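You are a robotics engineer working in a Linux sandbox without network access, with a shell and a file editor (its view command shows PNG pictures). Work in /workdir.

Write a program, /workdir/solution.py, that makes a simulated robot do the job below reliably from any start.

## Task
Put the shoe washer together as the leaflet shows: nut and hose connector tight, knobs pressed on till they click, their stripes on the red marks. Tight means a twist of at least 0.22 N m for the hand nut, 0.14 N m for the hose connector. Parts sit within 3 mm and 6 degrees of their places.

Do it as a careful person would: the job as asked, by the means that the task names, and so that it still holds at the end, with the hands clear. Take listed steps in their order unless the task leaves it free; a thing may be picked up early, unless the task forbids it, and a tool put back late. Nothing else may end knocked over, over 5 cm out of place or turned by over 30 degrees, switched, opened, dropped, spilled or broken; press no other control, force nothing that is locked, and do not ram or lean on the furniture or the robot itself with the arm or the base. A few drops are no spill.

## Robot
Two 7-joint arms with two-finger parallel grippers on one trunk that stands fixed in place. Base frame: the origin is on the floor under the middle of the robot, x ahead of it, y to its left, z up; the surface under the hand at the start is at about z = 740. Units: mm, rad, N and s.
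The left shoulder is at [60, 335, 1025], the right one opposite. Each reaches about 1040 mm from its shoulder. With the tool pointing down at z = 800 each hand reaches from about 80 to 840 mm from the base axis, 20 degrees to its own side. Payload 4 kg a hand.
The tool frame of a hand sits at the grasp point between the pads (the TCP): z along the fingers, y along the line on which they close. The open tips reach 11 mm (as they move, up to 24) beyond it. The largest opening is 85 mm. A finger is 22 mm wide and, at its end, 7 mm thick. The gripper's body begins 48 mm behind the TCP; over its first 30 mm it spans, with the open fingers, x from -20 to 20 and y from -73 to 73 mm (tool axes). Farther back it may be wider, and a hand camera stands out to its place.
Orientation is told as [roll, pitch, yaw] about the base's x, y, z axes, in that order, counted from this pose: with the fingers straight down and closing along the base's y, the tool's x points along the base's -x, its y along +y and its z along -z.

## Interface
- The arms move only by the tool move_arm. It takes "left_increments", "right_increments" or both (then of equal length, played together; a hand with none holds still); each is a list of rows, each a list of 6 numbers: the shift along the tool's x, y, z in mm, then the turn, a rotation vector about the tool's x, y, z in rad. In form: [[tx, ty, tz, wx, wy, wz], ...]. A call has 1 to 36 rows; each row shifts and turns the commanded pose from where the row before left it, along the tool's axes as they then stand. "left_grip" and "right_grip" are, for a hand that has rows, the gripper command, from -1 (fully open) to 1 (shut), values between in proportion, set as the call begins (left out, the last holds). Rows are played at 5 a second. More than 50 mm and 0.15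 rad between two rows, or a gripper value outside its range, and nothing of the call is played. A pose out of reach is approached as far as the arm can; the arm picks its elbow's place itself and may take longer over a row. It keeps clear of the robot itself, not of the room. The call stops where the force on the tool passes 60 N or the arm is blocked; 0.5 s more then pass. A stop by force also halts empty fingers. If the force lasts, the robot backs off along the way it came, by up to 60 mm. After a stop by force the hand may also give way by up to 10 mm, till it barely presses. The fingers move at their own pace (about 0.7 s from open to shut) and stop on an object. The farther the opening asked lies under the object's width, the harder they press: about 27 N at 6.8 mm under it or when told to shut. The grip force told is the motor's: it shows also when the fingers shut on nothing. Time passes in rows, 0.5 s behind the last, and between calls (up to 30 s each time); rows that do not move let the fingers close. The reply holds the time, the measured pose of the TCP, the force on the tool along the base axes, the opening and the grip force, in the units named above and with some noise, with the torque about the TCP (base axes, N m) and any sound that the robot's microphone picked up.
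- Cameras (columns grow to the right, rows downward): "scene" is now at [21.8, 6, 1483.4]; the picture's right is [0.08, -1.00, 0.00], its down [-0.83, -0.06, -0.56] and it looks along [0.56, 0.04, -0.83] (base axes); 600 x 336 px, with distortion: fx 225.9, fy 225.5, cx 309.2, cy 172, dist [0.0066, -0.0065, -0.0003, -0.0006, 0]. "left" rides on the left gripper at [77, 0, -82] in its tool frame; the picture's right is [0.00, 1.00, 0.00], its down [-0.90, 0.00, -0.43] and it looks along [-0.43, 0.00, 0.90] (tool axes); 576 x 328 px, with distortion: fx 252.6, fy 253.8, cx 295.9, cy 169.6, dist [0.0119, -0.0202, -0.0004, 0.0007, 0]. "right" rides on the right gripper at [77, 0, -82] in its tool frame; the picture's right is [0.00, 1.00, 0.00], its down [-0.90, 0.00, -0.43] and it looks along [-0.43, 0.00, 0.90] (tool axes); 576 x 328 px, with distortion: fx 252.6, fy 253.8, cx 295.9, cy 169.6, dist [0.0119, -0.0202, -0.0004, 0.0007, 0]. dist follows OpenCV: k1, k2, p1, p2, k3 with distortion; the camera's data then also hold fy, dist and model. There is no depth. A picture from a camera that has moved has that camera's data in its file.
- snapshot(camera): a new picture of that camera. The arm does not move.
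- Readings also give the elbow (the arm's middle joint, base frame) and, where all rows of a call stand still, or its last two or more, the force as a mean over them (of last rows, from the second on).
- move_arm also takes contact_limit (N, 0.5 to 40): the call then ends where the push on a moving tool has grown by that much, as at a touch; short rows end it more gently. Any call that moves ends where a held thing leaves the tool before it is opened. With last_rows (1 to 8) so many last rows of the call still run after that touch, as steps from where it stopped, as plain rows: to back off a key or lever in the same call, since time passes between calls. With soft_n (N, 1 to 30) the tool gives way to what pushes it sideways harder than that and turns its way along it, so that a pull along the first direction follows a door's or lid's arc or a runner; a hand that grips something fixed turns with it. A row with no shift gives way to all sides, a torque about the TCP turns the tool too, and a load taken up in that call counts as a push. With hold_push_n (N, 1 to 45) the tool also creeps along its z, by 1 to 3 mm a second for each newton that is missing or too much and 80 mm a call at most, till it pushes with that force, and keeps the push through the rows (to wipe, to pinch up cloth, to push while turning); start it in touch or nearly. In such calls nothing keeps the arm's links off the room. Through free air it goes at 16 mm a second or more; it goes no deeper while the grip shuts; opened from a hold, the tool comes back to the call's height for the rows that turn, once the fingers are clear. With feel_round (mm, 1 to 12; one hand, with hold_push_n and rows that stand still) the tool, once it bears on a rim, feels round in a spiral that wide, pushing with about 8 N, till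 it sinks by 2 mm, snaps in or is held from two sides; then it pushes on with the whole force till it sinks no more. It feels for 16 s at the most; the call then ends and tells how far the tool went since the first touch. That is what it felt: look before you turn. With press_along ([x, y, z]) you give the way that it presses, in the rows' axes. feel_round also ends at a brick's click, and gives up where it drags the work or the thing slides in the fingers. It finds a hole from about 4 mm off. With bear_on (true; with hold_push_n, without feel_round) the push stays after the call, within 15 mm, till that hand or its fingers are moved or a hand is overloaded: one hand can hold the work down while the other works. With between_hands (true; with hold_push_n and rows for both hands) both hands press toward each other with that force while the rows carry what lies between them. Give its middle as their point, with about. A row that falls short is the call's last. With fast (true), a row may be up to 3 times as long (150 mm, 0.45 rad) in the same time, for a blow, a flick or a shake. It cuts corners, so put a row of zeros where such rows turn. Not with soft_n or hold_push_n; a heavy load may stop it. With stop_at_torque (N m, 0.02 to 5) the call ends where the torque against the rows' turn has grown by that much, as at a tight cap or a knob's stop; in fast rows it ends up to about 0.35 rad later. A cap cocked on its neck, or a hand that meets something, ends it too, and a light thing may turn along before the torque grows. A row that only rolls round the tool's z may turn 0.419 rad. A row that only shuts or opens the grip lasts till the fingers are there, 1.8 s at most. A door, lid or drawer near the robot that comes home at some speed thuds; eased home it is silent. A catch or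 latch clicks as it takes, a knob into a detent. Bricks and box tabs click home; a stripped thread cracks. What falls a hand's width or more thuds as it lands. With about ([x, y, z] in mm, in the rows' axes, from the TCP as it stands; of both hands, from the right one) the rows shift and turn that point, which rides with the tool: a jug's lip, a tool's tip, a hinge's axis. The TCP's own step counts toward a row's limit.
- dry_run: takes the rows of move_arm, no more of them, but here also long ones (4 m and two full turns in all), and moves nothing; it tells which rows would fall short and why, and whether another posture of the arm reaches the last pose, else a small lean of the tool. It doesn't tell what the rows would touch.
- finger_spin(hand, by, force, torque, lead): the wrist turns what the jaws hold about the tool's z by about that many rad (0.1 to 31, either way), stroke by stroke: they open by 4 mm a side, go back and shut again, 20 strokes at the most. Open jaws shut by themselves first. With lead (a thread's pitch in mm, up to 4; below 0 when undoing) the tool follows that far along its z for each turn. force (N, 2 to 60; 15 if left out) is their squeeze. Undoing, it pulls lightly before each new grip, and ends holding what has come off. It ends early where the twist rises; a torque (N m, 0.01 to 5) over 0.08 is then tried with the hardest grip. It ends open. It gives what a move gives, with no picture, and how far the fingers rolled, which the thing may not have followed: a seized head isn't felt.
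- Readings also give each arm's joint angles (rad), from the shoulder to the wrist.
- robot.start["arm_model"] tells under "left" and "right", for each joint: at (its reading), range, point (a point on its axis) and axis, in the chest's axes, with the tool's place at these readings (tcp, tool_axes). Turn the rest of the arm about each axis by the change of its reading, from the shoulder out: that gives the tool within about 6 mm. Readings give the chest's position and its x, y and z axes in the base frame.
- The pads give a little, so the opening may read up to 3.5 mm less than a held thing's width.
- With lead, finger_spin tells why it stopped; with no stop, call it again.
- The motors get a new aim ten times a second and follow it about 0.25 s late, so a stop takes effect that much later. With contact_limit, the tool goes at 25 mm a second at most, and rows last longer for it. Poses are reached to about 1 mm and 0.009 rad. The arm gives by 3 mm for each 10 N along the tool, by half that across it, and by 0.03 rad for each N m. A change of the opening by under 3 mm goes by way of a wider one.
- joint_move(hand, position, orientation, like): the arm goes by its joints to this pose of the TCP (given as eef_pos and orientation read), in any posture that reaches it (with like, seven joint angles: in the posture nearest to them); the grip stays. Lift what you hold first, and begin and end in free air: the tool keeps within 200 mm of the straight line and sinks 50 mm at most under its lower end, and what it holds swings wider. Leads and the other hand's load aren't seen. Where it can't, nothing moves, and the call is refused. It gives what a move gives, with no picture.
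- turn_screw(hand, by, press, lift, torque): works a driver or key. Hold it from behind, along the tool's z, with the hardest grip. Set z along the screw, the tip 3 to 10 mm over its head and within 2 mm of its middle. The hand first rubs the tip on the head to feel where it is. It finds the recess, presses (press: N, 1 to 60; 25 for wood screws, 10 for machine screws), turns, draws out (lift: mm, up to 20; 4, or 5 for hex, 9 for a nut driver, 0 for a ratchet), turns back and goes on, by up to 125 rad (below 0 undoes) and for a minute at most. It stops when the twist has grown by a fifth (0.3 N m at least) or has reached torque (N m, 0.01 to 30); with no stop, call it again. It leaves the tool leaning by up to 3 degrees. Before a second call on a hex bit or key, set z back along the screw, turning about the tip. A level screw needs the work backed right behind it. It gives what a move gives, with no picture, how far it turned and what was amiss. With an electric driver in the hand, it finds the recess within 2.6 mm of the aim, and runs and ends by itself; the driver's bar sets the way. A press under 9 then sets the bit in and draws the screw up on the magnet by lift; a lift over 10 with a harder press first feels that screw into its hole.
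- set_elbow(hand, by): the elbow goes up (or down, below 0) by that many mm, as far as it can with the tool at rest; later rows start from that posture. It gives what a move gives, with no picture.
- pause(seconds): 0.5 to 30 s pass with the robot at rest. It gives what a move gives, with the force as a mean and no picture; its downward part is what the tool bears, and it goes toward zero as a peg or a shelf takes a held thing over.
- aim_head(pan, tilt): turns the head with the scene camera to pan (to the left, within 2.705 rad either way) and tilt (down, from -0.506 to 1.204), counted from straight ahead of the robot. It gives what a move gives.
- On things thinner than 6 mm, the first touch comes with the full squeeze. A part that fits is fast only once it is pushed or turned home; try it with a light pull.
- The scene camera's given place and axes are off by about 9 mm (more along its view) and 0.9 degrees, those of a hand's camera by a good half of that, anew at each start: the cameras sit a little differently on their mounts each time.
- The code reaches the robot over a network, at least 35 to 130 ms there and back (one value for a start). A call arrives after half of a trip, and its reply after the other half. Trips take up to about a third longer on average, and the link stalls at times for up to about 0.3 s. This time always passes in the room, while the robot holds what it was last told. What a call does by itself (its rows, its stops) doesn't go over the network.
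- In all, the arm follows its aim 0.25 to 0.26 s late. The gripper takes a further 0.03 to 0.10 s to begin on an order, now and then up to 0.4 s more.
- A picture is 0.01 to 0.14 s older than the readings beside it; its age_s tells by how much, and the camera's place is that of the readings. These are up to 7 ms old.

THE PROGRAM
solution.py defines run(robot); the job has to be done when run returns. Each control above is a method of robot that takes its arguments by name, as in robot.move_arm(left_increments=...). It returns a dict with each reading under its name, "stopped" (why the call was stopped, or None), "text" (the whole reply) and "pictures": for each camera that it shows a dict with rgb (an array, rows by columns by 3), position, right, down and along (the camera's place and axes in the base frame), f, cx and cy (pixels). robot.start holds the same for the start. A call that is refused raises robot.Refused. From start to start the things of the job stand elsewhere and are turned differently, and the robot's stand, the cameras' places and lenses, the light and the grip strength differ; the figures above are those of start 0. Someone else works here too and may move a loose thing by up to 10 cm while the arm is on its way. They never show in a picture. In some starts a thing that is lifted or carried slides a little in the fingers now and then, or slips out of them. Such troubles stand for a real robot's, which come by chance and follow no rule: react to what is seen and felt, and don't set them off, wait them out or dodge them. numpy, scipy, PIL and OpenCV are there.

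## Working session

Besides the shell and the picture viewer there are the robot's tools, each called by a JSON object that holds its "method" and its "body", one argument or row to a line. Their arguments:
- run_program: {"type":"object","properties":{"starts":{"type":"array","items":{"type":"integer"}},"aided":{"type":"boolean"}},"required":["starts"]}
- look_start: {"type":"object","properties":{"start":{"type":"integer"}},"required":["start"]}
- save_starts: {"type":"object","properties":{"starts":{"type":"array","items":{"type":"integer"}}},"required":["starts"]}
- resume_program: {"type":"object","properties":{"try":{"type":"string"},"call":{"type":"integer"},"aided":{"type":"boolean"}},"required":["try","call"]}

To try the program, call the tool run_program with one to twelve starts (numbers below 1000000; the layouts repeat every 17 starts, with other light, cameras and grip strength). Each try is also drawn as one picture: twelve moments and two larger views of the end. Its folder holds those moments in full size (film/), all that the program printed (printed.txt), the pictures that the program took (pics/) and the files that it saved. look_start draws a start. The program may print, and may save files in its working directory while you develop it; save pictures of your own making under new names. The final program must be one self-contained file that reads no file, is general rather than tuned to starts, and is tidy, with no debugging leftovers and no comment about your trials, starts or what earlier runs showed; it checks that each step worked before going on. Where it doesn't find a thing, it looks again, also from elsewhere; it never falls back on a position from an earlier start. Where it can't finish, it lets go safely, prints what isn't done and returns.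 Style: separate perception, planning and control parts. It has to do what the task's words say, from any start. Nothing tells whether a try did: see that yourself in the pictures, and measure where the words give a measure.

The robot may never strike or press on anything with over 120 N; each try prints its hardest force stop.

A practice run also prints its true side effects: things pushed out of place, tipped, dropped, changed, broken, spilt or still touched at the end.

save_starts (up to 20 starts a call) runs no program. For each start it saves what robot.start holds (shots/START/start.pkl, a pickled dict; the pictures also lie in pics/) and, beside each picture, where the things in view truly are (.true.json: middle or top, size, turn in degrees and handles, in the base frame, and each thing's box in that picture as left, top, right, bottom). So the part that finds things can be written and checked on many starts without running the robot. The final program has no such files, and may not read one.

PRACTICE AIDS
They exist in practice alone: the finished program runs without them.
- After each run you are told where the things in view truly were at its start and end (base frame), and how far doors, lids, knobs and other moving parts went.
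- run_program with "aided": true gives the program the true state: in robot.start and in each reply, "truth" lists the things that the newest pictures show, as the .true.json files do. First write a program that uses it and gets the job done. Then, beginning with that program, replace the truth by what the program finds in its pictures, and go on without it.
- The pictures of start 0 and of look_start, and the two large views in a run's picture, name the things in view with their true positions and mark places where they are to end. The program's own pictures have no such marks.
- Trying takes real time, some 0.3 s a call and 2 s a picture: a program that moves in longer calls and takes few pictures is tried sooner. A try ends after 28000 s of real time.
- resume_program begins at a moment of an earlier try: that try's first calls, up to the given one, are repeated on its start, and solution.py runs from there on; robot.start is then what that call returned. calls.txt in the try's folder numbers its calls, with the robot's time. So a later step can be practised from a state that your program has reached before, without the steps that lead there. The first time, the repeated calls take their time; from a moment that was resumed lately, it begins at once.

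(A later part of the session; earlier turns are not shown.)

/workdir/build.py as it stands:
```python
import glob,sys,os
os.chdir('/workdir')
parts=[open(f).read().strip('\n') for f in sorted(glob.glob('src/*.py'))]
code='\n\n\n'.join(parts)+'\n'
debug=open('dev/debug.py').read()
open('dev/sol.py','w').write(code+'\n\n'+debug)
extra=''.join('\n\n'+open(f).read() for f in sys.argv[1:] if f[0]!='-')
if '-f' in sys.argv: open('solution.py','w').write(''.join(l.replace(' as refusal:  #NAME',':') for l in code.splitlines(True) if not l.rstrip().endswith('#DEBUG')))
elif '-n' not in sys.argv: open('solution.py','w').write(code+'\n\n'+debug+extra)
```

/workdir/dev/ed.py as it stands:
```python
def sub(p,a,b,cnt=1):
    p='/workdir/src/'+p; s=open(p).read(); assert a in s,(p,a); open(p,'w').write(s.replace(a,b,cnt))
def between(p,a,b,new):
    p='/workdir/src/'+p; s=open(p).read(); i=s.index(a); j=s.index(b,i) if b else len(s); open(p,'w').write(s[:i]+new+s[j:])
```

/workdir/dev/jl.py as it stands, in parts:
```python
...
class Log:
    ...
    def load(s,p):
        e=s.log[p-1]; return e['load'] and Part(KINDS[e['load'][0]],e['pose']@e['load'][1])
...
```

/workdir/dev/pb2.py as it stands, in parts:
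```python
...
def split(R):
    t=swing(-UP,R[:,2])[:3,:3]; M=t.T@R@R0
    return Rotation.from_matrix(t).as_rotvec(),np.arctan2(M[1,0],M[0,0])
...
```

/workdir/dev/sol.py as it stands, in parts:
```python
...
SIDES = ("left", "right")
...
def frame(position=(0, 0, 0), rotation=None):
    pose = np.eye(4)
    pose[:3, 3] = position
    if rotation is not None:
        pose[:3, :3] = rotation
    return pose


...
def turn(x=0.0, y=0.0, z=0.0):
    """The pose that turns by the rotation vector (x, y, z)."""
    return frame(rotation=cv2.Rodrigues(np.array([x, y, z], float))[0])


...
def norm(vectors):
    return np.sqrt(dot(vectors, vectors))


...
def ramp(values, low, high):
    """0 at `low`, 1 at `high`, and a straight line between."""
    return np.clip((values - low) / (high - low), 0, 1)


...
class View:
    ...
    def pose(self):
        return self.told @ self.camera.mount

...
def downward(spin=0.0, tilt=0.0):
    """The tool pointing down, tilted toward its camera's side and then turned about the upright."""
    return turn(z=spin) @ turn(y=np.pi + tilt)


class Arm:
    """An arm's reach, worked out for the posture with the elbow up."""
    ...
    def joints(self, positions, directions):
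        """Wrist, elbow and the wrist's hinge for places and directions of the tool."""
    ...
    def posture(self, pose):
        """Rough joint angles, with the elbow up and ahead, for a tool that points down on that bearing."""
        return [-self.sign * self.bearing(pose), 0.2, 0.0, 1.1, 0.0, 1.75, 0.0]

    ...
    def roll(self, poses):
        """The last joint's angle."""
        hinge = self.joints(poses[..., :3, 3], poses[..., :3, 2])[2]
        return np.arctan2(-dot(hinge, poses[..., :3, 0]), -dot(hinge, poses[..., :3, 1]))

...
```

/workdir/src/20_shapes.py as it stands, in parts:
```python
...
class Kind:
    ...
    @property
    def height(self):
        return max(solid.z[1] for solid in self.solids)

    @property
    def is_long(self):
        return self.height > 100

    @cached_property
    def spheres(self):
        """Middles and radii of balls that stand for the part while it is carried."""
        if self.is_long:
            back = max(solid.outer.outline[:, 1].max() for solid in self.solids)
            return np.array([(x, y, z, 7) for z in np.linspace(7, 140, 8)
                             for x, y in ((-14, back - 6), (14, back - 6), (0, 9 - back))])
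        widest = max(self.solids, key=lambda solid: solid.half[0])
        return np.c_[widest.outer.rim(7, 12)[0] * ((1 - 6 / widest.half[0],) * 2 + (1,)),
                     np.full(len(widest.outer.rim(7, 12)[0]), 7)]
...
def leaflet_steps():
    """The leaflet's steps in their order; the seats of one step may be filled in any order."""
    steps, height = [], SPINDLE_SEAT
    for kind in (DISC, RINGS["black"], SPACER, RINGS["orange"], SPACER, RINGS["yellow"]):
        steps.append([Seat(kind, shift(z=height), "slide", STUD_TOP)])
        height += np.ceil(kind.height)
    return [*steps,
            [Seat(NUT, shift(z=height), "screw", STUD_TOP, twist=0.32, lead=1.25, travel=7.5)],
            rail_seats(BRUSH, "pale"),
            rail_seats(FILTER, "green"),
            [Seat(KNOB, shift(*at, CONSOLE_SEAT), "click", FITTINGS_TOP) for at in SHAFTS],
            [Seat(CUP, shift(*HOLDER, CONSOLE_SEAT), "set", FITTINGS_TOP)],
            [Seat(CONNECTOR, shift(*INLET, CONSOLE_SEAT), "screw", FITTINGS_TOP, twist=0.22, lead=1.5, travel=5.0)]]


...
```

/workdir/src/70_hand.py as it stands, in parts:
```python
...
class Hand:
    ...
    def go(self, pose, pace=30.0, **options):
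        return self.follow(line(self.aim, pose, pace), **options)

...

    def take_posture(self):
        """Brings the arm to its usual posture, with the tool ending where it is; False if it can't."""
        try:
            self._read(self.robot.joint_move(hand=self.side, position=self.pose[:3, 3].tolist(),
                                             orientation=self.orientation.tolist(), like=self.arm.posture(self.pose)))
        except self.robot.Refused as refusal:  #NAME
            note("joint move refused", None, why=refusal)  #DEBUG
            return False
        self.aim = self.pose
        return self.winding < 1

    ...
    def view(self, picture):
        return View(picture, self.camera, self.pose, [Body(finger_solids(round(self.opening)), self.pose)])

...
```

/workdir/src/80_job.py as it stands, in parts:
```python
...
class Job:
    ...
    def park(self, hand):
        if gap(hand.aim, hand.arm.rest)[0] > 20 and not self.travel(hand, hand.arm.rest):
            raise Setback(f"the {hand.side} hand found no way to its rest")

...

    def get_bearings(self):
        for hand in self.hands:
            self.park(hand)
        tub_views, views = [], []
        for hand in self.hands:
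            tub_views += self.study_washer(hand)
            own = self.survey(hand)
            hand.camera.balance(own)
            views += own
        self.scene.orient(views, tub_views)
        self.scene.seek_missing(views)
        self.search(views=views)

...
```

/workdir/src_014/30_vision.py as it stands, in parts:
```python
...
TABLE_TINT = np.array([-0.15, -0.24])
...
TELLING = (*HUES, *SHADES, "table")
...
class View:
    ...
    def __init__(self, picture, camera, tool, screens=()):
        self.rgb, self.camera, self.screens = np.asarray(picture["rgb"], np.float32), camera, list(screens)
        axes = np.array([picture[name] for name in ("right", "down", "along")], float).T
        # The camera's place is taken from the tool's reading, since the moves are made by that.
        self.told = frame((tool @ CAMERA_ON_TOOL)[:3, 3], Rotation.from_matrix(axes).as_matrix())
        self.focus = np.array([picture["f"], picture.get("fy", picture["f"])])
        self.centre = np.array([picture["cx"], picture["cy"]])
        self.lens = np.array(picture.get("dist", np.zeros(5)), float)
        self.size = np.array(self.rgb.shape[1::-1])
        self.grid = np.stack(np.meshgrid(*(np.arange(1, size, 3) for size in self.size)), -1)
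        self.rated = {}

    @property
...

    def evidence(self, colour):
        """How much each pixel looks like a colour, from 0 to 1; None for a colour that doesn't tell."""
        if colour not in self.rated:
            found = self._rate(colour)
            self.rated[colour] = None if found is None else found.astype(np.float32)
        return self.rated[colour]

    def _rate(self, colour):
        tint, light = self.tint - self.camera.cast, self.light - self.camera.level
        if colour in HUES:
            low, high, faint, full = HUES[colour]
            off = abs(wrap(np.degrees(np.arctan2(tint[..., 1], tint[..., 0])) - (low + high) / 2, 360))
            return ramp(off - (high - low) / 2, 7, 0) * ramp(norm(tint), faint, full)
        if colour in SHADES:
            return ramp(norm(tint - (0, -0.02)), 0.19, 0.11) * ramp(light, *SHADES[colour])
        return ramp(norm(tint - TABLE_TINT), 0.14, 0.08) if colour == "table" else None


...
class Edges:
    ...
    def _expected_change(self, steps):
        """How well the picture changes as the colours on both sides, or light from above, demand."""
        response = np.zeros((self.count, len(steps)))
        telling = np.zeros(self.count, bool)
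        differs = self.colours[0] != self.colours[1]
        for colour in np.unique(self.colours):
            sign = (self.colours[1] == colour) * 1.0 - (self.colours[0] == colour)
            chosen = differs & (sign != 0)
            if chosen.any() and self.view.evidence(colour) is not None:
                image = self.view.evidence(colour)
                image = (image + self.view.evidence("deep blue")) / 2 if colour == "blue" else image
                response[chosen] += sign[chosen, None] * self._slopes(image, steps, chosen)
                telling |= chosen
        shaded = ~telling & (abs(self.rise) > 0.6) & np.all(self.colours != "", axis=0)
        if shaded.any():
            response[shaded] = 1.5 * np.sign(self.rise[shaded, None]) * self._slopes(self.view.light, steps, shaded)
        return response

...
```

```bash
cd /workdir && ls; ls runs | tail -30; ls shots | wc -l; cat dev/ed.py dev/jl.py dev/r1.py; cat runs/016*28*/printed.txt 2>/dev/null | cut -c1-260 | head -30
```

```text
__pycache__
build.py
dev
pics
runs
shots
solution.py
src
src_014
start0
truth_all.txt
v
010_start6
010_start7
010_start8
010_start9
011_start12
011_start13
011_start14
011_start15
011_start16
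012_start0
013_start0
014_start13
014_start15
014_start16
014_start2
014_start6
014_start9
015_start0
016_start18
016_start19
016_start20
016_start21
016_start22
016_start23
016_start24
016_start25
016_start27
016_start28
016_start29
016_start31
17
def sub(p,a,b,cnt=1):
    p='/workdir/src/'+p; s=open(p).read(); assert a in s,(p,a); open(p,'w').write(s.replace(a,b,cnt))
def between(p,a,b,new):
    p='/workdir/src/'+p; s=open(p).read(); i=s.index(a); j=s.index(b,i) if b else len(s); open(p,'w').write(s[:i]+new+s[j:])
from ds import *
def rdir(run,start=None): return glob.glob(f'/workdir/runs/{int(run):03d}_start{"*" if start is None else start}')[0]
class Log:
    def __init__(s,run,start=None):
        s.d=rdir(run,start); s.log=pickle.load(open(s.d+'/log.pkl','rb'))
        s.fs=[f for f in sorted(glob.glob(s.d+'/pics/*.json'),key=lambda f:int(f.split('/')[-1].split('_')[0])) if '/000_' not in f and 'true' not in f]
        s.fs=s.fs[len(s.fs)-len(s.log):] if len(s.fs)>len(s.log) else s.fs
    def view(s,p,cam=None):
        """p counts from 1, as in the notes"""
        e=s.log[p-1]; f=s.fs[p-1]; pic=json.load(open(f)); pic['rgb']=cv2.imread(f[:-4]+'png')[:,:,::-1].copy()
        v=View(pic,cam or Camera(*e['camera']),e['pose'],[Body(finger_solids(round(e['opening'])),e['pose'])]); v.name=f"{p}{e['side'][0]} {e['tag']}"; v.side=e['side']; v.tool=e['pose']; return v
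    def views(s,ps,at=None):
        """with the cameras as they were at picture `at`"""
        cams={}
        for e in s.log[:at or max(ps)]: cams[e['side']]=Camera(*e['camera'])
        return [s.view(p,cams[s.log[p-1]['side']]) for p in ps]
    def scene(s,p):
        e=s.log[p-1]; sc=Scene(e['washer'])
        if e['table'] is not None:
            sc.table=Body(TABLE,e['table']); sc.furniture=[Body(k,q) for k,q in zip((WALL,SHEET,STAND,RACK,RACK),e['furniture'])]
        sc.loose=[Part(KINDS[k],q) for k,q in e['loose']]
        for k,q in e['fitted']:
            loc=inverse(e['washer'])@q
            seat=min((t for t in sc.vacant() if t.kind is KINDS[k]),key=lambda t:norm((t.pose-loc)[:3,3])); sc.filled[seat]=loc
        return sc
    def load(s,p):
        e=s.log[p-1]; return e['load'] and Part(KINDS[e['load'][0]],e['pose']@e['load'][1])
    def show(s,ps,s_=1,cols=3,gain=1.3,draw=True,box='all'):
        ims=[]
        for p in ps:
            sc=s.scene(p); b=[Body(WASHER,sc.washer),*sc.loose,*sc.fitted(),*([s.load(p)] if s.load(p) else [])] if draw else []
            ims.append(overlay(s.view(p),b,box,s_,gain))
        grid(ims,cols)
from jl import *
import resource,sys
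def rss(): return resource.getrusage(resource.RUSAGE_SELF).ru_maxrss//1024
print('base',rss())
L=Log(16,int(sys.argv[1])); vs=L.views(range(1,24)); print('views',rss())
sc=Scene(L.log[-1]['washer']); tub=[vs[i] for i in (0,1,2,12,13,14)]; own=[v for v in vs if v not in tub]
sc.orient(own,tub); print('orient',rss())
sc.seek_missing(own); print('seek',rss(), sc.missing())
print([len(v.rated) for v in vs])
t0 r1 c2 p0 UNWIND @[400.5, 367.2, 1136.9] yaw 180.0 lean 180 side=left q=[1.87 -0.52 1.33 1.53 0.51 1.73 2.65]
t0 r1 c3 p0 dry run @[462.5, 374.5, 1095.8] yaw 6.6 lean 180 text=left hand would fall short: row 13, 14, 15, 16, 17, 18, 19, 20, 21, 22, 23, 24, 25, 26, 27, 28, 29, 30, 31 (row 13: joint 6, 7 at its end (1 is at the shoulder); short by 2.0 mm and 0.087 rad; a
t0 r2 c4 p0 dry run @[462.5, 374.5, 1095.8] yaw 6.6 lean 180 text=left hand would fall short: row 13, 14, 15, 16, 17, 18, 19, 20, 21, 22, 23, 24, 25, 26, 27, 28, 29, 30, 31 (row 13: joint 6, 7 at its end (1 is at the shoulder); short by 2.0 mm and 0.087 rad; a
t0 r2 c5 p0 dry run @[462.5, 374.5, 1095.8] yaw 6.6 lean 180 text=left hand would fall short: row 13, 14, 15, 16, 17, 18, 19, 20, 21, 22, 23, 24, 25, 26, 27, 28, 29, 30, 31 (row 13: joint 6, 7 at its end (1 is at the shoulder); short by 2.0 mm and 0.087 rad; a
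t0 r3 c6 p0 dry run @[462.5, 374.5, 1095.8] yaw 6.6 lean 180 text=left hand would fall short: row 13, 14, 15, 16, 17, 18, 19, 20, 21, 22, 23, 24, 25, 26, 27, 28, 29, 30, 31 (row 13: joint 6, 7 at its end (1 is at the shoulder); short by 2.0 mm and 0.087 rad; a
t0 r3 c6 p0 no way @[462.5, 374.5, 1095.8] yaw 6.6 lean 180 side=left q=[1.87 -0.52 1.33 1.53 0.51 1.73 2.65]
t0 r3 c7 p0 dry run @[412.8, 368.7, 1095.8] yaw 6.6 lean 180 text=left hand would fall short: row 14, 15, 16, 17, 18, 19, 20, 21, 22, 23, 24, 25, 26, 27, 28, 29, 30, 31 (row 14: joint 6, 7 at its end (1 is at the shoulder); short by 1.0 mm and 0.122 rad; anoth
t0 r4 c8 p0 dry run @[412.8, 368.7, 1095.8] yaw 6.6 lean 180 text=left hand would fall short: row 14, 15, 16, 17, 18, 19, 20, 21, 22, 23, 24, 25, 26, 27, 28, 29, 30, 31 (row 14: joint 6, 7 at its end (1 is at the shoulder); short by 1.0 mm and 0.122 rad; anoth
t0 r4 c9 p0 dry run @[412.8, 368.7, 1095.8] yaw 6.6 lean 180 text=left hand would fall short: row 14, 15, 16, 17, 18, 19, 20, 21, 22, 23, 24, 25, 26, 27, 28, 29, 30, 31 (row 14: joint 6, 7 at its end (1 is at the shoulder); short by 1.0 mm and 0.122 rad; anoth
t0 r5 c10 p0 dry run @[412.8, 368.7, 1095.8] yaw 6.6 lean 180 text=left hand would fall short: row 14, 15, 16, 17, 18, 19, 20, 21, 22, 23, 24, 25, 26, 27, 28, 29, 30, 31 (row 14: joint 6, 7 at its end (1 is at the shoulder); short by 1.0 mm and 0.122 rad; anot
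t0 r5 c10 p0 no way @[412.8, 368.7, 1095.8] yaw 6.6 lean 180 side=left q=[1.87 -0.52 1.33 1.53 0.51 1.73 2.65]
t0 r5 c11 p0 dry run @[391.8, 559.3, 1095.8] yaw 35.3 lean 180 text=left hand would fall short: row 13, 14, 15, 16, 17, 18, 19, 20, 21, 22, 23, 24, 25, 26, 27, 28, 29, 30 (row 13: joint 6, 7 at its end (1 is at the shoulder); short by 4.0 mm and 0.052 rad; ano
t0 r6 c12 p0 dry run @[391.8, 559.3, 1095.8] yaw 35.3 lean 180 text=left hand would fall short: row 13, 14, 15, 16, 17, 18, 19, 20, 21, 22, 23, 24, 25, 26, 27, 28, 29, 30 (row 13: joint 6, 7 at its end (1 is at the shoulder); short by 4.0 mm and 0.052 rad; ano
t0 r6 c13 p0 dry run @[391.8, 559.3, 1095.8] yaw 35.3 lean 180 text=left hand would fall short: row 13, 14, 15, 16, 17, 18, 19, 20, 21, 22, 23, 24, 25, 26, 27, 28, 29, 30 (row 13: joint 6, 7 at its end (1 is at the shoulder); short by 4.0 mm and 0.052 rad; ano
t0 r7 c14 p0 dry run @[391.8, 559.3, 1095.8] yaw 35.3 lean 180 text=left hand would fall short: row 13, 14, 15, 16, 17, 18, 19, 20, 21, 22, 23, 24, 25, 26, 27, 28, 29, 30 (row 13: joint 6, 7 at its end (1 is at the shoulder); short by 4.0 mm and 0.052 rad; ano
t0 r7 c14 p0 no way @[391.8, 559.3, 1095.8] yaw 35.3 lean 180 side=left q=[1.87 -0.52 1.33 1.53 0.51 1.73 2.65]
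t0 r8 c15 p0 dry run @[350.9, 530.4, 1095.8] yaw 35.3 lean 180 text=left hand would fall short: row 14, 15, 16, 17, 18, 19, 20, 21, 22, 23, 24, 25, 26, 27, 28, 29 (row 14: joint 6, 7 at its end (1 is at the shoulder); short by 7.0 mm and 0.105 rad; another pos
t0 r8 c16 p0 dry run @[350.9, 530.4, 1095.8] yaw 35.3 lean 180 text=left hand would fall short: row 14, 15, 16, 17, 18, 19, 20, 21, 22, 23, 24, 25, 26, 27, 28, 29 (row 14: joint 6, 7 at its end (1 is at the shoulder); short by 7.0 mm and 0.105 rad; another pos
t0 r9 c17 p0 dry run @[350.9, 530.4, 1095.8] yaw 35.3 lean 180 text=left hand would fall short: row 14, 15, 16, 17, 18, 19, 20, 21, 22, 23, 24, 25, 26, 27, 28, 29 (row 14: joint 6, 7 at its end (1 is at the shoulder); short by 7.0 mm and 0.105 rad; another pos
t0 r9 c18 p0 dry run @[350.9, 530.4, 1095.8] yaw 35.3 lean 180 text=left hand would fall short: row 14, 15, 16, 17, 18, 19, 20, 21, 22, 23, 24, 25, 26, 27, 28, 29 (row 14: joint 6, 7 at its end (1 is at the shoulder); short by 7.0 mm and 0.105 rad; another pos
t0 r9 c18 p0 no way @[350.9, 530.4, 1095.8] yaw 35.3 lean 180 side=left q=[1.87 -0.52 1.33 1.53 0.51 1.73 2.65]
t0 r10 c19 p0 dry run @[436.0, 178.3, 1095.8] yaw -22.0 lean 180 text=left hand would fall short: row 9, 10, 11, 12, 13, 14, 15, 16, 17, 18, 19, 20, 21, 22, 23 (row 9: joint 6, 7 at its end (1 is at the shoulder); short by 5.0 mm and 0.105 rad; another posture
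t0 r10 c20 p0 dry run @[436.0, 178.3, 1095.8] yaw -22.0 lean 180 text=left hand would fall short: row 9, 10, 11, 12, 13, 14, 15, 16, 17, 18, 19, 20, 21, 22, 23 (row 9: joint 6, 7 at its end (1 is at the shoulder); short by 11.0 mm and 0.209 rad; another postur
t0 r11 c21 p0 dry run @[436.0, 178.3, 1095.8] yaw -22.0 lean 180 text=left hand would fall short: row 9, 10, 11, 12, 13, 14, 15, 16, 17, 18, 19, 20, 21, 22, 23 (row 9: joint 6, 7 at its end (1 is at the shoulder); short by 11.0 mm and 0.209 rad; another postur
t0 r11 c22 p0 dry run @[436.0, 178.3, 1095.8] yaw -22.0 lean 180 text=left hand would fall short: row 9, 10, 11, 12, 13, 14, 15, 16, 17, 18, 19, 20, 21, 22, 23 (row 9: joint 6, 7 at its end (1 is at the shoulder); short by 11.0 mm and 0.209 rad; another postur
t0 r11 c22 p0 no way @[436.0, 178.3, 1095.8] yaw -22.0 lean 180 side=left q=[1.87 -0.52 1.33 1.53 0.51 1.73 2.65]
t0 r12 c23 p0 dry run @[389.6, 197.1, 1095.8] yaw -22.0 lean 180 text=left hand would fall short: row 9, 10, 11, 12, 13, 14, 15, 16, 17, 18, 19, 20, 21, 22, 23 (row 9: joint 6, 7 at its end (1 is at the shoulder); short by 2.0 mm and 0.052 rad; another posture
t0 r13 c24 p0 dry run @[389.6, 197.1, 1095.8] yaw -22.0 lean 180 text=left hand would fall short: row 9, 10, 11, 12, 13, 14, 15, 16, 17, 18, 19, 20, 21, 22, 23 (row 9: joint 6, 7 at its end (1 is at the shoulder); short by 7.0 mm and 0.157 rad; another posture
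t0 r13 c25 p0 dry run @[389.6, 197.1, 1095.8] yaw -22.0 lean 180 text=left hand would fall short: row 9, 10, 11, 12, 13, 14, 15, 16, 17, 18, 19, 20, 21, 22, 23 (row 9: joint 6, 7 at its end (1 is at the shoulder); short by 7.0 mm and 0.157 rad; another posture
t0 r14 c26 p0 dry run @[389.6, 197.1, 1095.8] yaw -22.0 lean 180 text=left hand would fall short: row 9, 10, 11, 12, 13, 14, 15, 16, 17, 18, 19, 20, 21, 22, 23 (row 9: joint 6, 7 at its end (1 is at the shoulder); short by 7.0 mm and 0.157 rad; another posture
```

{"method": "save_starts", "body": {
  "starts": [28,19,18,100,101,102,103,104,105,106,107,108,109,110,111,112,113,114,115,116]
}}

```text
shots/28: start.pkl, pics/000_scene.true.json, pics/000_right.true.json, pics/000_left.true.json
shots/19: start.pkl, pics/000_scene.true.json, pics/000_right.true.json, pics/000_left.true.json
shots/18: start.pkl, pics/000_scene.true.json, pics/000_right.true.json, pics/000_left.true.json
shots/100: start.pkl, pics/000_scene.true.json, pics/000_right.true.json, pics/000_left.true.json
shots/101: start.pkl, pics/000_scene.true.json, pics/000_right.true.json, pics/000_left.true.json
shots/102: start.pkl, pics/000_scene.true.json, pics/000_right.true.json, pics/000_left.true.json
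shots/103: start.pkl, pics/000_scene.true.json, pics/000_right.true.json, pics/000_left.true.json
shots/104: start.pkl, pics/000_scene.true.json, pics/000_right.true.json, pics/000_left.true.json
shots/105: start.pkl, pics/000_scene.true.json, pics/000_right.true.json, pics/000_left.true.json
shots/106: start.pkl, pics/000_scene.true.json, pics/000_right.true.json, pics/000_left.true.json
shots/107: start.pkl, pics/000_scene.true.json, pics/000_right.true.json, pics/000_left.true.json
shots/108: start.pkl, pics/000_scene.true.json, pics/000_right.true.json, pics/000_left.true.json
shots/109: start.pkl, pics/000_scene.true.json, pics/000_right.true.json, pics/000_left.true.json
shots/110: start.pkl, pics/000_scene.true.json, pics/000_right.true.json, pics/000_left.true.json
shots/111: start.pkl, pics/000_scene.true.json, pics/000_right.true.json, pics/000_left.true.json
shots/112: start.pkl, pics/000_scene.true.json, pics/000_right.true.json, pics/000_left.true.json
shots/113: start.pkl, pics/000_scene.true.json, pics/000_right.true.json, pics/000_left.true.json
shots/114: start.pkl, pics/000_scene.true.json, pics/000_right.true.json, pics/000_left.true.json
shots/115: start.pkl, pics/000_scene.true.json, pics/000_right.true.json, pics/000_left.true.json
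shots/116: start.pkl, pics/000_scene.true.json, pics/000_right.true.json, pics/000_left.true.json
```

```bash
cd /workdir && export OMP_NUM_THREADS=1 OPENBLAS_NUM_THREADS=1 && cat > dev/s1.py <<'E'
from jl import *
for d in sorted(glob.glob('/workdir/shots/*'),key=lambda d:(int(d.split('/')[-1])%17,int(d.split('/')[-1]))):
    s=pickle.load(open(d+'/start.pkl','rb')); n=int(d.split('/')[-1]); out=f'{n%17:2d} {n:4d}'
    for side in SIDES:
        a=Arm(side,s); pose=frame(s[side+'_eef_pos'],Rotation.from_euler('xyz',s[side+'_orientation']).as_matrix())@downward()
        q=np.array(s[side+'_joint angles'])
        out+=f" | {np.round(pose[:3,3]).astype(int)} q1 {q[0]:.2f}/{a.posture(pose)[0]:.2f} q2 {q[1]:.2f} q7 {q[6]:.2f}/{a.sign*a.roll(pose):.2f}"
    print(out)
E
cd dev && python3 s1.py
```

```text
 0    0 | [ 427  170 1096] q1 -0.07/0.42 q2 0.27 q7 2.57/2.72 | [ 410 -208 1142] q1 -0.38/0.35 q2 0.23 q7 2.62/2.80
 0  102 | [ 477  260 1084] q1 -0.13/0.18 q2 0.29 q7 2.87/2.96 | [ 435 -148 1097] q1 0.03/0.46 q2 0.30 q7 2.53/2.68
 1    1 | [ 420  186 1141] q1 0.09/0.39 q2 0.20 q7 2.69/2.75 | [ 409 -210 1147] q1 -0.40/0.34 q2 0.23 q7 2.62/2.80
 1   18 | [ 415  199 1132] q1 -0.00/0.37 q2 0.18 q7 2.71/2.77 | [ 421 -185 1072] q1 -0.35/0.39 q2 0.33 q7 2.47/2.75
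 1  103 | [ 355  125 1161] q1 0.53/0.62 q2 0.11 q7 2.53/2.52 | [ 432 -158 1066] q1 -0.13/0.44 q2 0.33 q7 2.48/2.70
 2    2 | [ 360  110 1162] q1 0.57/0.65 q2 0.14 q7 2.50/2.49 | [ 390 -244 1145] q1 -0.81/0.26 q2 0.46 q7 2.35/2.88
 2   19 | [ 443  122 1084] q1 0.15/0.51 q2 0.34 q7 2.50/2.63 | [ 410 -209 1111] q1 -0.51/0.34 q2 0.29 q7 2.54/2.80
 2  104 | [ 353  131 1161] q1 0.59/0.61 q2 0.10 q7 2.55/2.53 | [ 484 -246 1054] q1 -0.50/0.20 q2 0.52 q7 2.52/2.93
 3    3 | [ 351  135 1162] q1 0.58/0.61 q2 0.09 q7 2.56/2.54 | [ 506 -198 1054] q1 -0.23/0.30 q2 0.51 q7 2.52/2.84
 3  105 | [ 434  152 1101] q1 0.01/0.46 q2 0.29 q7 2.54/2.69 | [ 416 -197 1095] q1 -0.45/0.37 q2 0.32 q7 2.48/2.77
 4    4 | [ 415  198 1140] q1 -0.14/0.37 q2 0.20 q7 2.67/2.77 | [ 414 -201 1136] q1 -0.32/0.36 q2 0.23 q7 2.61/2.78
 4  106 | [ 416  196 1100] q1 -0.45/0.37 q2 0.32 q7 2.48/2.77 | [ 484 -248 1070] q1 -0.51/0.20 q2 0.52 q7 2.51/2.94
 5    5 | [ 428  169 1104] q1 -0.04/0.42 q2 0.26 q7 2.59/2.72 | [ 488 -238 1062] q1 -0.30/0.22 q2 0.41 q7 2.67/2.92
 5  107 | [ 480  255 1062] q1 -0.40/0.19 q2 0.40 q7 2.68/2.95 | [ 430 -163 1150] q1 0.00/0.44 q2 0.27 q7 2.58/2.71
 6    6 | [ 429  164 1082] q1 -0.16/0.43 q2 0.32 q7 2.49/2.71 | [ 423 -179 1152] q1 -0.02/0.41 q2 0.23 q7 2.63/2.74
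 6  108 | [ 448  106 1074] q1 0.22/0.54 q2 0.36 q7 2.48/2.61 | [ 402 -224 1104] q1 -0.68/0.31 q2 0.33 q7 2.49/2.83
 7    7 | [ 408  212 1105] q1 -0.64/0.33 q2 0.46 q7 2.32/2.81 | [ 361 -106 1160] q1 0.62/0.65 q2 0.15 q7 2.50/2.49
 7  109 | [ 424  178 1135] q1 -0.18/0.41 q2 0.27 q7 2.56/2.73 | [ 439 -137 1140] q1 0.10/0.48 q2 0.32 q7 2.52/2.66
 8    8 | [ 436  325 1108] q1 2.13/0.01 q2 -0.59 q7 2.49/3.14 | [ 450  -94 1128] q1 0.33/0.55 q2 0.37 q7 2.50/2.59
 8  110 | [ 435  326 1056] q1 2.13/0.00 q2 -0.66 q7 2.42/3.14 | [ 441 -132 1114] q1 0.04/0.49 q2 0.34 q7 2.48/2.65
 9    9 | [ 412  204 1116] q1 -0.17/0.36 q2 0.19 q7 2.68/2.79 | [ 419 -190 1074] q1 -0.37/0.38 q2 0.32 q7 2.49/2.76
 9  111 | [ 429  166 1056] q1 0.03/0.43 q2 0.27 q7 2.59/2.71 | [ 417 -194 1108] q1 -0.43/0.37 q2 0.32 q7 2.49/2.77
10   10 | [ 449  102 1089] q1 0.25/0.54 q2 0.36 q7 2.48/2.60 | [ 406 -217 1105] q1 -0.63/0.33 q2 0.34 q7 2.47/2.81
10  112 | [ 442  125 1065] q1 0.02/0.50 q2 0.38 q7 2.42/2.64 | [ 402 -223 1108] q1 -0.67/0.31 q2 0.33 q7 2.50/2.83
11   11 | [ 462  423 1133] q1 0.54/-0.22 q2 0.36 q7 -2.57/-2.92 | [ 373  -47 1140] q1 0.72/0.75 q2 0.26 q7 2.41/2.39
11   28 | [ 400  367 1137] q1 1.87/-0.12 q2 -0.52 q7 2.65/-3.03 | [ 375  -29 1128] q1 0.75/0.77 q2 0.29 q7 2.38/2.37
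11  113 | [ 420  344 1071] q1 -1.04/-0.03 q2 0.49 q7 2.63/-3.11 | [ 376  -26 1116] q1 0.76/0.78 q2 0.30 q7 2.38/2.36
12   12 | [ 468  276 1060] q1 -0.45/0.14 q2 0.35 q7 2.76/3.00 | [ 439 -138 1102] q1 0.07/0.48 q2 0.32 q7 2.51/2.66
12  114 | [ 425  176 1134] q1 0.08/0.41 q2 0.22 q7 2.65/2.73 | [ 426 -174 1119] q1 -0.17/0.41 q2 0.28 q7 2.54/2.73
13   13 | [ 424  179 1098] q1 -0.04/0.41 q2 0.24 q7 2.62/2.74 | [ 425 -175 1114] q1 -0.20/0.41 q2 0.29 q7 2.53/2.73
13  115 | [ 416  196 1087] q1 -0.16/0.37 q2 0.22 q7 2.65/2.77 | [ 430 -164 1080] q1 -0.14/0.43 q2 0.31 q7 2.50/2.71
14   14 | [ 420  187 1121] q1 -0.13/0.39 q2 0.23 q7 2.62/2.75 | [ 352 -132 1156] q1 0.36/0.61 q2 0.10 q7 2.52/2.53
14  116 | [ 438  138 1082] q1 0.01/0.48 q2 0.34 q7 2.48/2.66 | [ 425 -177 1134] q1 -0.05/0.41 q2 0.24 q7 2.61/2.73
15   15 | [ 451  303 1066] q1 -0.80/0.08 q2 0.52 q7 2.56/3.06 | [ 375  -27 1109] q1 0.76/0.78 q2 0.30 q7 2.38/2.36
15  100 | [ 384  253 1147] q1 2.21/0.23 q2 -0.54 q7 2.26/2.92 | [ 447 -106 1124] q1 0.28/0.54 q2 0.35 q7 2.51/2.60
16   16 | [ 477  261 1094] q1 -0.54/0.17 q2 0.46 q7 2.59/2.97 | [ 445 -117 1115] q1 0.19/0.52 q2 0.34 q7 2.50/2.62
16  101 | [ 416  196 1138] q1 0.00/0.37 q2 0.18 q7 2.71/2.77 | [ 441 -130 1089] q1 0.08/0.50 q2 0.34 q7 2.49/2.65
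```

```bash
cd /workdir && cp -r src src_016 && export OMP_NUM_THREADS=1 OPENBLAS_NUM_THREADS=1 && cat > dev/e1.py <<'E'
from ed import *
sub('70_hand.py','''    def take_posture(self):''','''    def ease_wrist(self):
        """Turns the last joint half way back from its end, near which the tool's pose doesn't tell how it is wound."""
        self.go(self.aim @ turn(z=-self.arm.sign * self.joints[6] / 2))

    def take_posture(self):''')
sub('80_job.py','''    def get_bearings(self):
        for hand in self.hands:
            self.park(hand)
''','''    def get_bearings(self):
        for hand in self.hands:
            hand.ease_wrist()
            self.park(hand)
''')
between('30_vision.py','''    @cached_property
    def logs(self):''','''    def _rate(self, colour):''','''    def evidence(self, colour):
        """How much each pixel looks like one of the telling colours, from 0 to 1."""
        if colour not in self.rated:
            self.rated[colour] = np.rint(255 * self._rate(colour)).astype(np.uint8)
        return self.rated[colour] * np.float32(1 / 255)

''')
sub('30_vision.py','''        return ramp(norm(tint - TABLE_TINT), 0.14, 0.08) if colour == "table" else None''','''        return ramp(norm(tint - TABLE_TINT), 0.14, 0.08)''')
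sub('30_vision.py','''            if chosen.any() and self.view.evidence(colour) is not None:''','''            if chosen.any() and colour in TELLING:''')
sub('30_vision.py','''        self.grid = np.stack(np.meshgrid(*(np.arange(1, size, 3) for size in self.size)), -1)
        self.rated = {}
''','''        self.grid = np.stack(np.meshgrid(*(np.arange(1, size, 3, dtype=np.int16) for size in self.size)), -1)
        logs = np.log(cv2.GaussianBlur(self.rgb, (0, 0), 0.6) + 6)
        self.tint, self.light, self.rated = logs[..., ::2] - logs[..., 1:2], logs.mean(2), {}
''')
sub('20_shapes.py','twist=0.32, lead=1.25','twist=0.36, lead=1.25')
sub('20_shapes.py','twist=0.22, lead=1.5','twist=0.26, lead=1.5')
E
cd dev && python3 e1.py && cd .. && grep -n "evidence(" src/*.py | cut -c1-170; grep -n "\.grid" src/*.py | cut -c1-170; python3 build.py -n && cd dev && time python3 r1.py 19
```

```text
src/30_vision.py:89:    def evidence(self, colour):
src/30_vision.py:163:                image = self.view.evidence(colour)
src/30_vision.py:164:                image = (image + self.view.evidence("deep blue")) / 2 if colour == "blue" else image
src/40_finding.py:31:                covered &= self.view.evidence("deep blue")[1::3, 1::3] < 0.5
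src/40_finding.py:47:            gain = 2 * self.view.evidence(colour) - 1
src/40_finding.py:89:        found = sample(view.evidence(colour), pixels).clip(0, 1)
src/40_finding.py:380:        white = np.concatenate([sample(view.evidence("white"), view.project(points)[None])[0][view.sees(points)] for view in views])
src/30_vision.py:27:        steep = [view.rays(view.grid)[:, 2].reshape(view.grid.shape[:2]) < -0.75 for view in views]
src/30_vision.py:51:        self.grid = np.stack(np.meshgrid(*(np.arange(1, size, 3, dtype=np.int16) for size in self.size)), -1)
src/40_finding.py:17:        self.view, self.rays = view, view.rays(view.grid)
src/40_finding.py:18:        self.depth = np.full(view.grid.shape[:2], 1e5, np.float32)
base 93
views 202
t0 r1 c0 p0 orient @[377.2, -62.2, 740.0] yaw -3.7 lean 0 share=0.92 mounts=[[1.97 -4.56 1.48 -0.02 0.00 0.10] [-2.35 -0.49 -11.09 -0.48 0.54 0.14]]
orient 288
t0 r12 c0 p0 found wall brush @[288.0, -415.0, 740.0] yaw -31.8 lean 0 m=[0.88 6.96 0.80]
t0 r12 c0 p0 found wall brush @[494.4, 476.6, 740.0] yaw 70.0 lean 0 m=[0.93 4.71 0.82]
t0 r12 c0 p0 found wall brush @[537.7, 257.8, 740.0] yaw -23.0 lean 0 m=[0.86 3.99 0.79]
t0 r12 c0 p0 found wall brush @[240.0, -526.4, 740.0] yaw 102.1 lean 1 m=[0.86 2.36 0.70]
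t0 r12 c0 p0 found wall brush @[652.1, -397.5, 740.0] yaw 85.3 lean 0 m=[0.89 2.38 0.84]
t0 r12 c0 p0 found wall brush @[570.6, 318.7, 740.0] yaw -101.1 lean 0 m=[0.82 2.24 0.85]
t0 r14 c0 p0 found lint filter @[660.1, 134.6, 740.0] yaw 116.1 lean 0 m=[0.81 2.67 0.82]
t0 r14 c0 p0 found lint filter @[369.1, -522.3, 740.0] yaw 32.6 lean 0 m=[0.72 3.83 0.72]
t0 r15 c0 p0 found black brush ring @[400.0, -300.0, 740.0] yaw -88.1 lean 0 m=[0.86 5.34 0.87]
t0 r16 c0 p0 found orange brush ring @[553.1, -306.4, 740.0] yaw -5.3 lean 0 m=[0.85 4.35 0.94]
t0 r17 c0 p0 found yellow brush ring @[289.1, -307.6, 740.0] yaw -98.1 lean 0 m=[0.87 6.46 1.00]
t0 r18 c0 p0 found wash disc @[296.1, 207.5, 740.0] yaw -100.2 lean 0 m=[0.91 5.87 0.95]
t0 r18 c0 p0 found hand nut @[575.5, 152.2, 740.0] yaw -59.5 lean 0 m=[0.77 4.00 0.91]
t0 r21 c0 p0 found soap cup @[679.2, -31.1, 740.0] yaw -154.7 lean 0 m=[0.83 2.00 0.99]
t0 r22 c0 p0 found hose connector @[696.9, -232.4, 740.0] yaw 13.4 lean 0 m=[0.81 4.00 0.85]
t0 r23 c0 p0 found knob @[340.9, 514.4, 740.0] yaw 144.3 lean 0 m=[0.84 7.00 0.86]
t0 r23 c0 p0 found knob @[383.2, -388.8, 740.0] yaw 4.7 lean 0 m=[0.84 6.00 0.88]
t0 r24 c0 p0 found spacer @[341.2, 442.3, 740.0] yaw 171.3 lean 0 m=[0.80 7.00 0.97]
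t0 r24 c0 p0 found spacer @[421.3, 206.8, 740.0] yaw 179.0 lean 0 m=[0.77 5.25 0.99]
seek 303 {}
[3, 5, 4, 15, 16, 15, 15, 15, 15, 15, 15, 15, 5, 5, 4, 15, 16, 16, 16, 15, 15, 15, 15]
real	0m24.958s
user	0m23.951s
sys	0m0.659s
```

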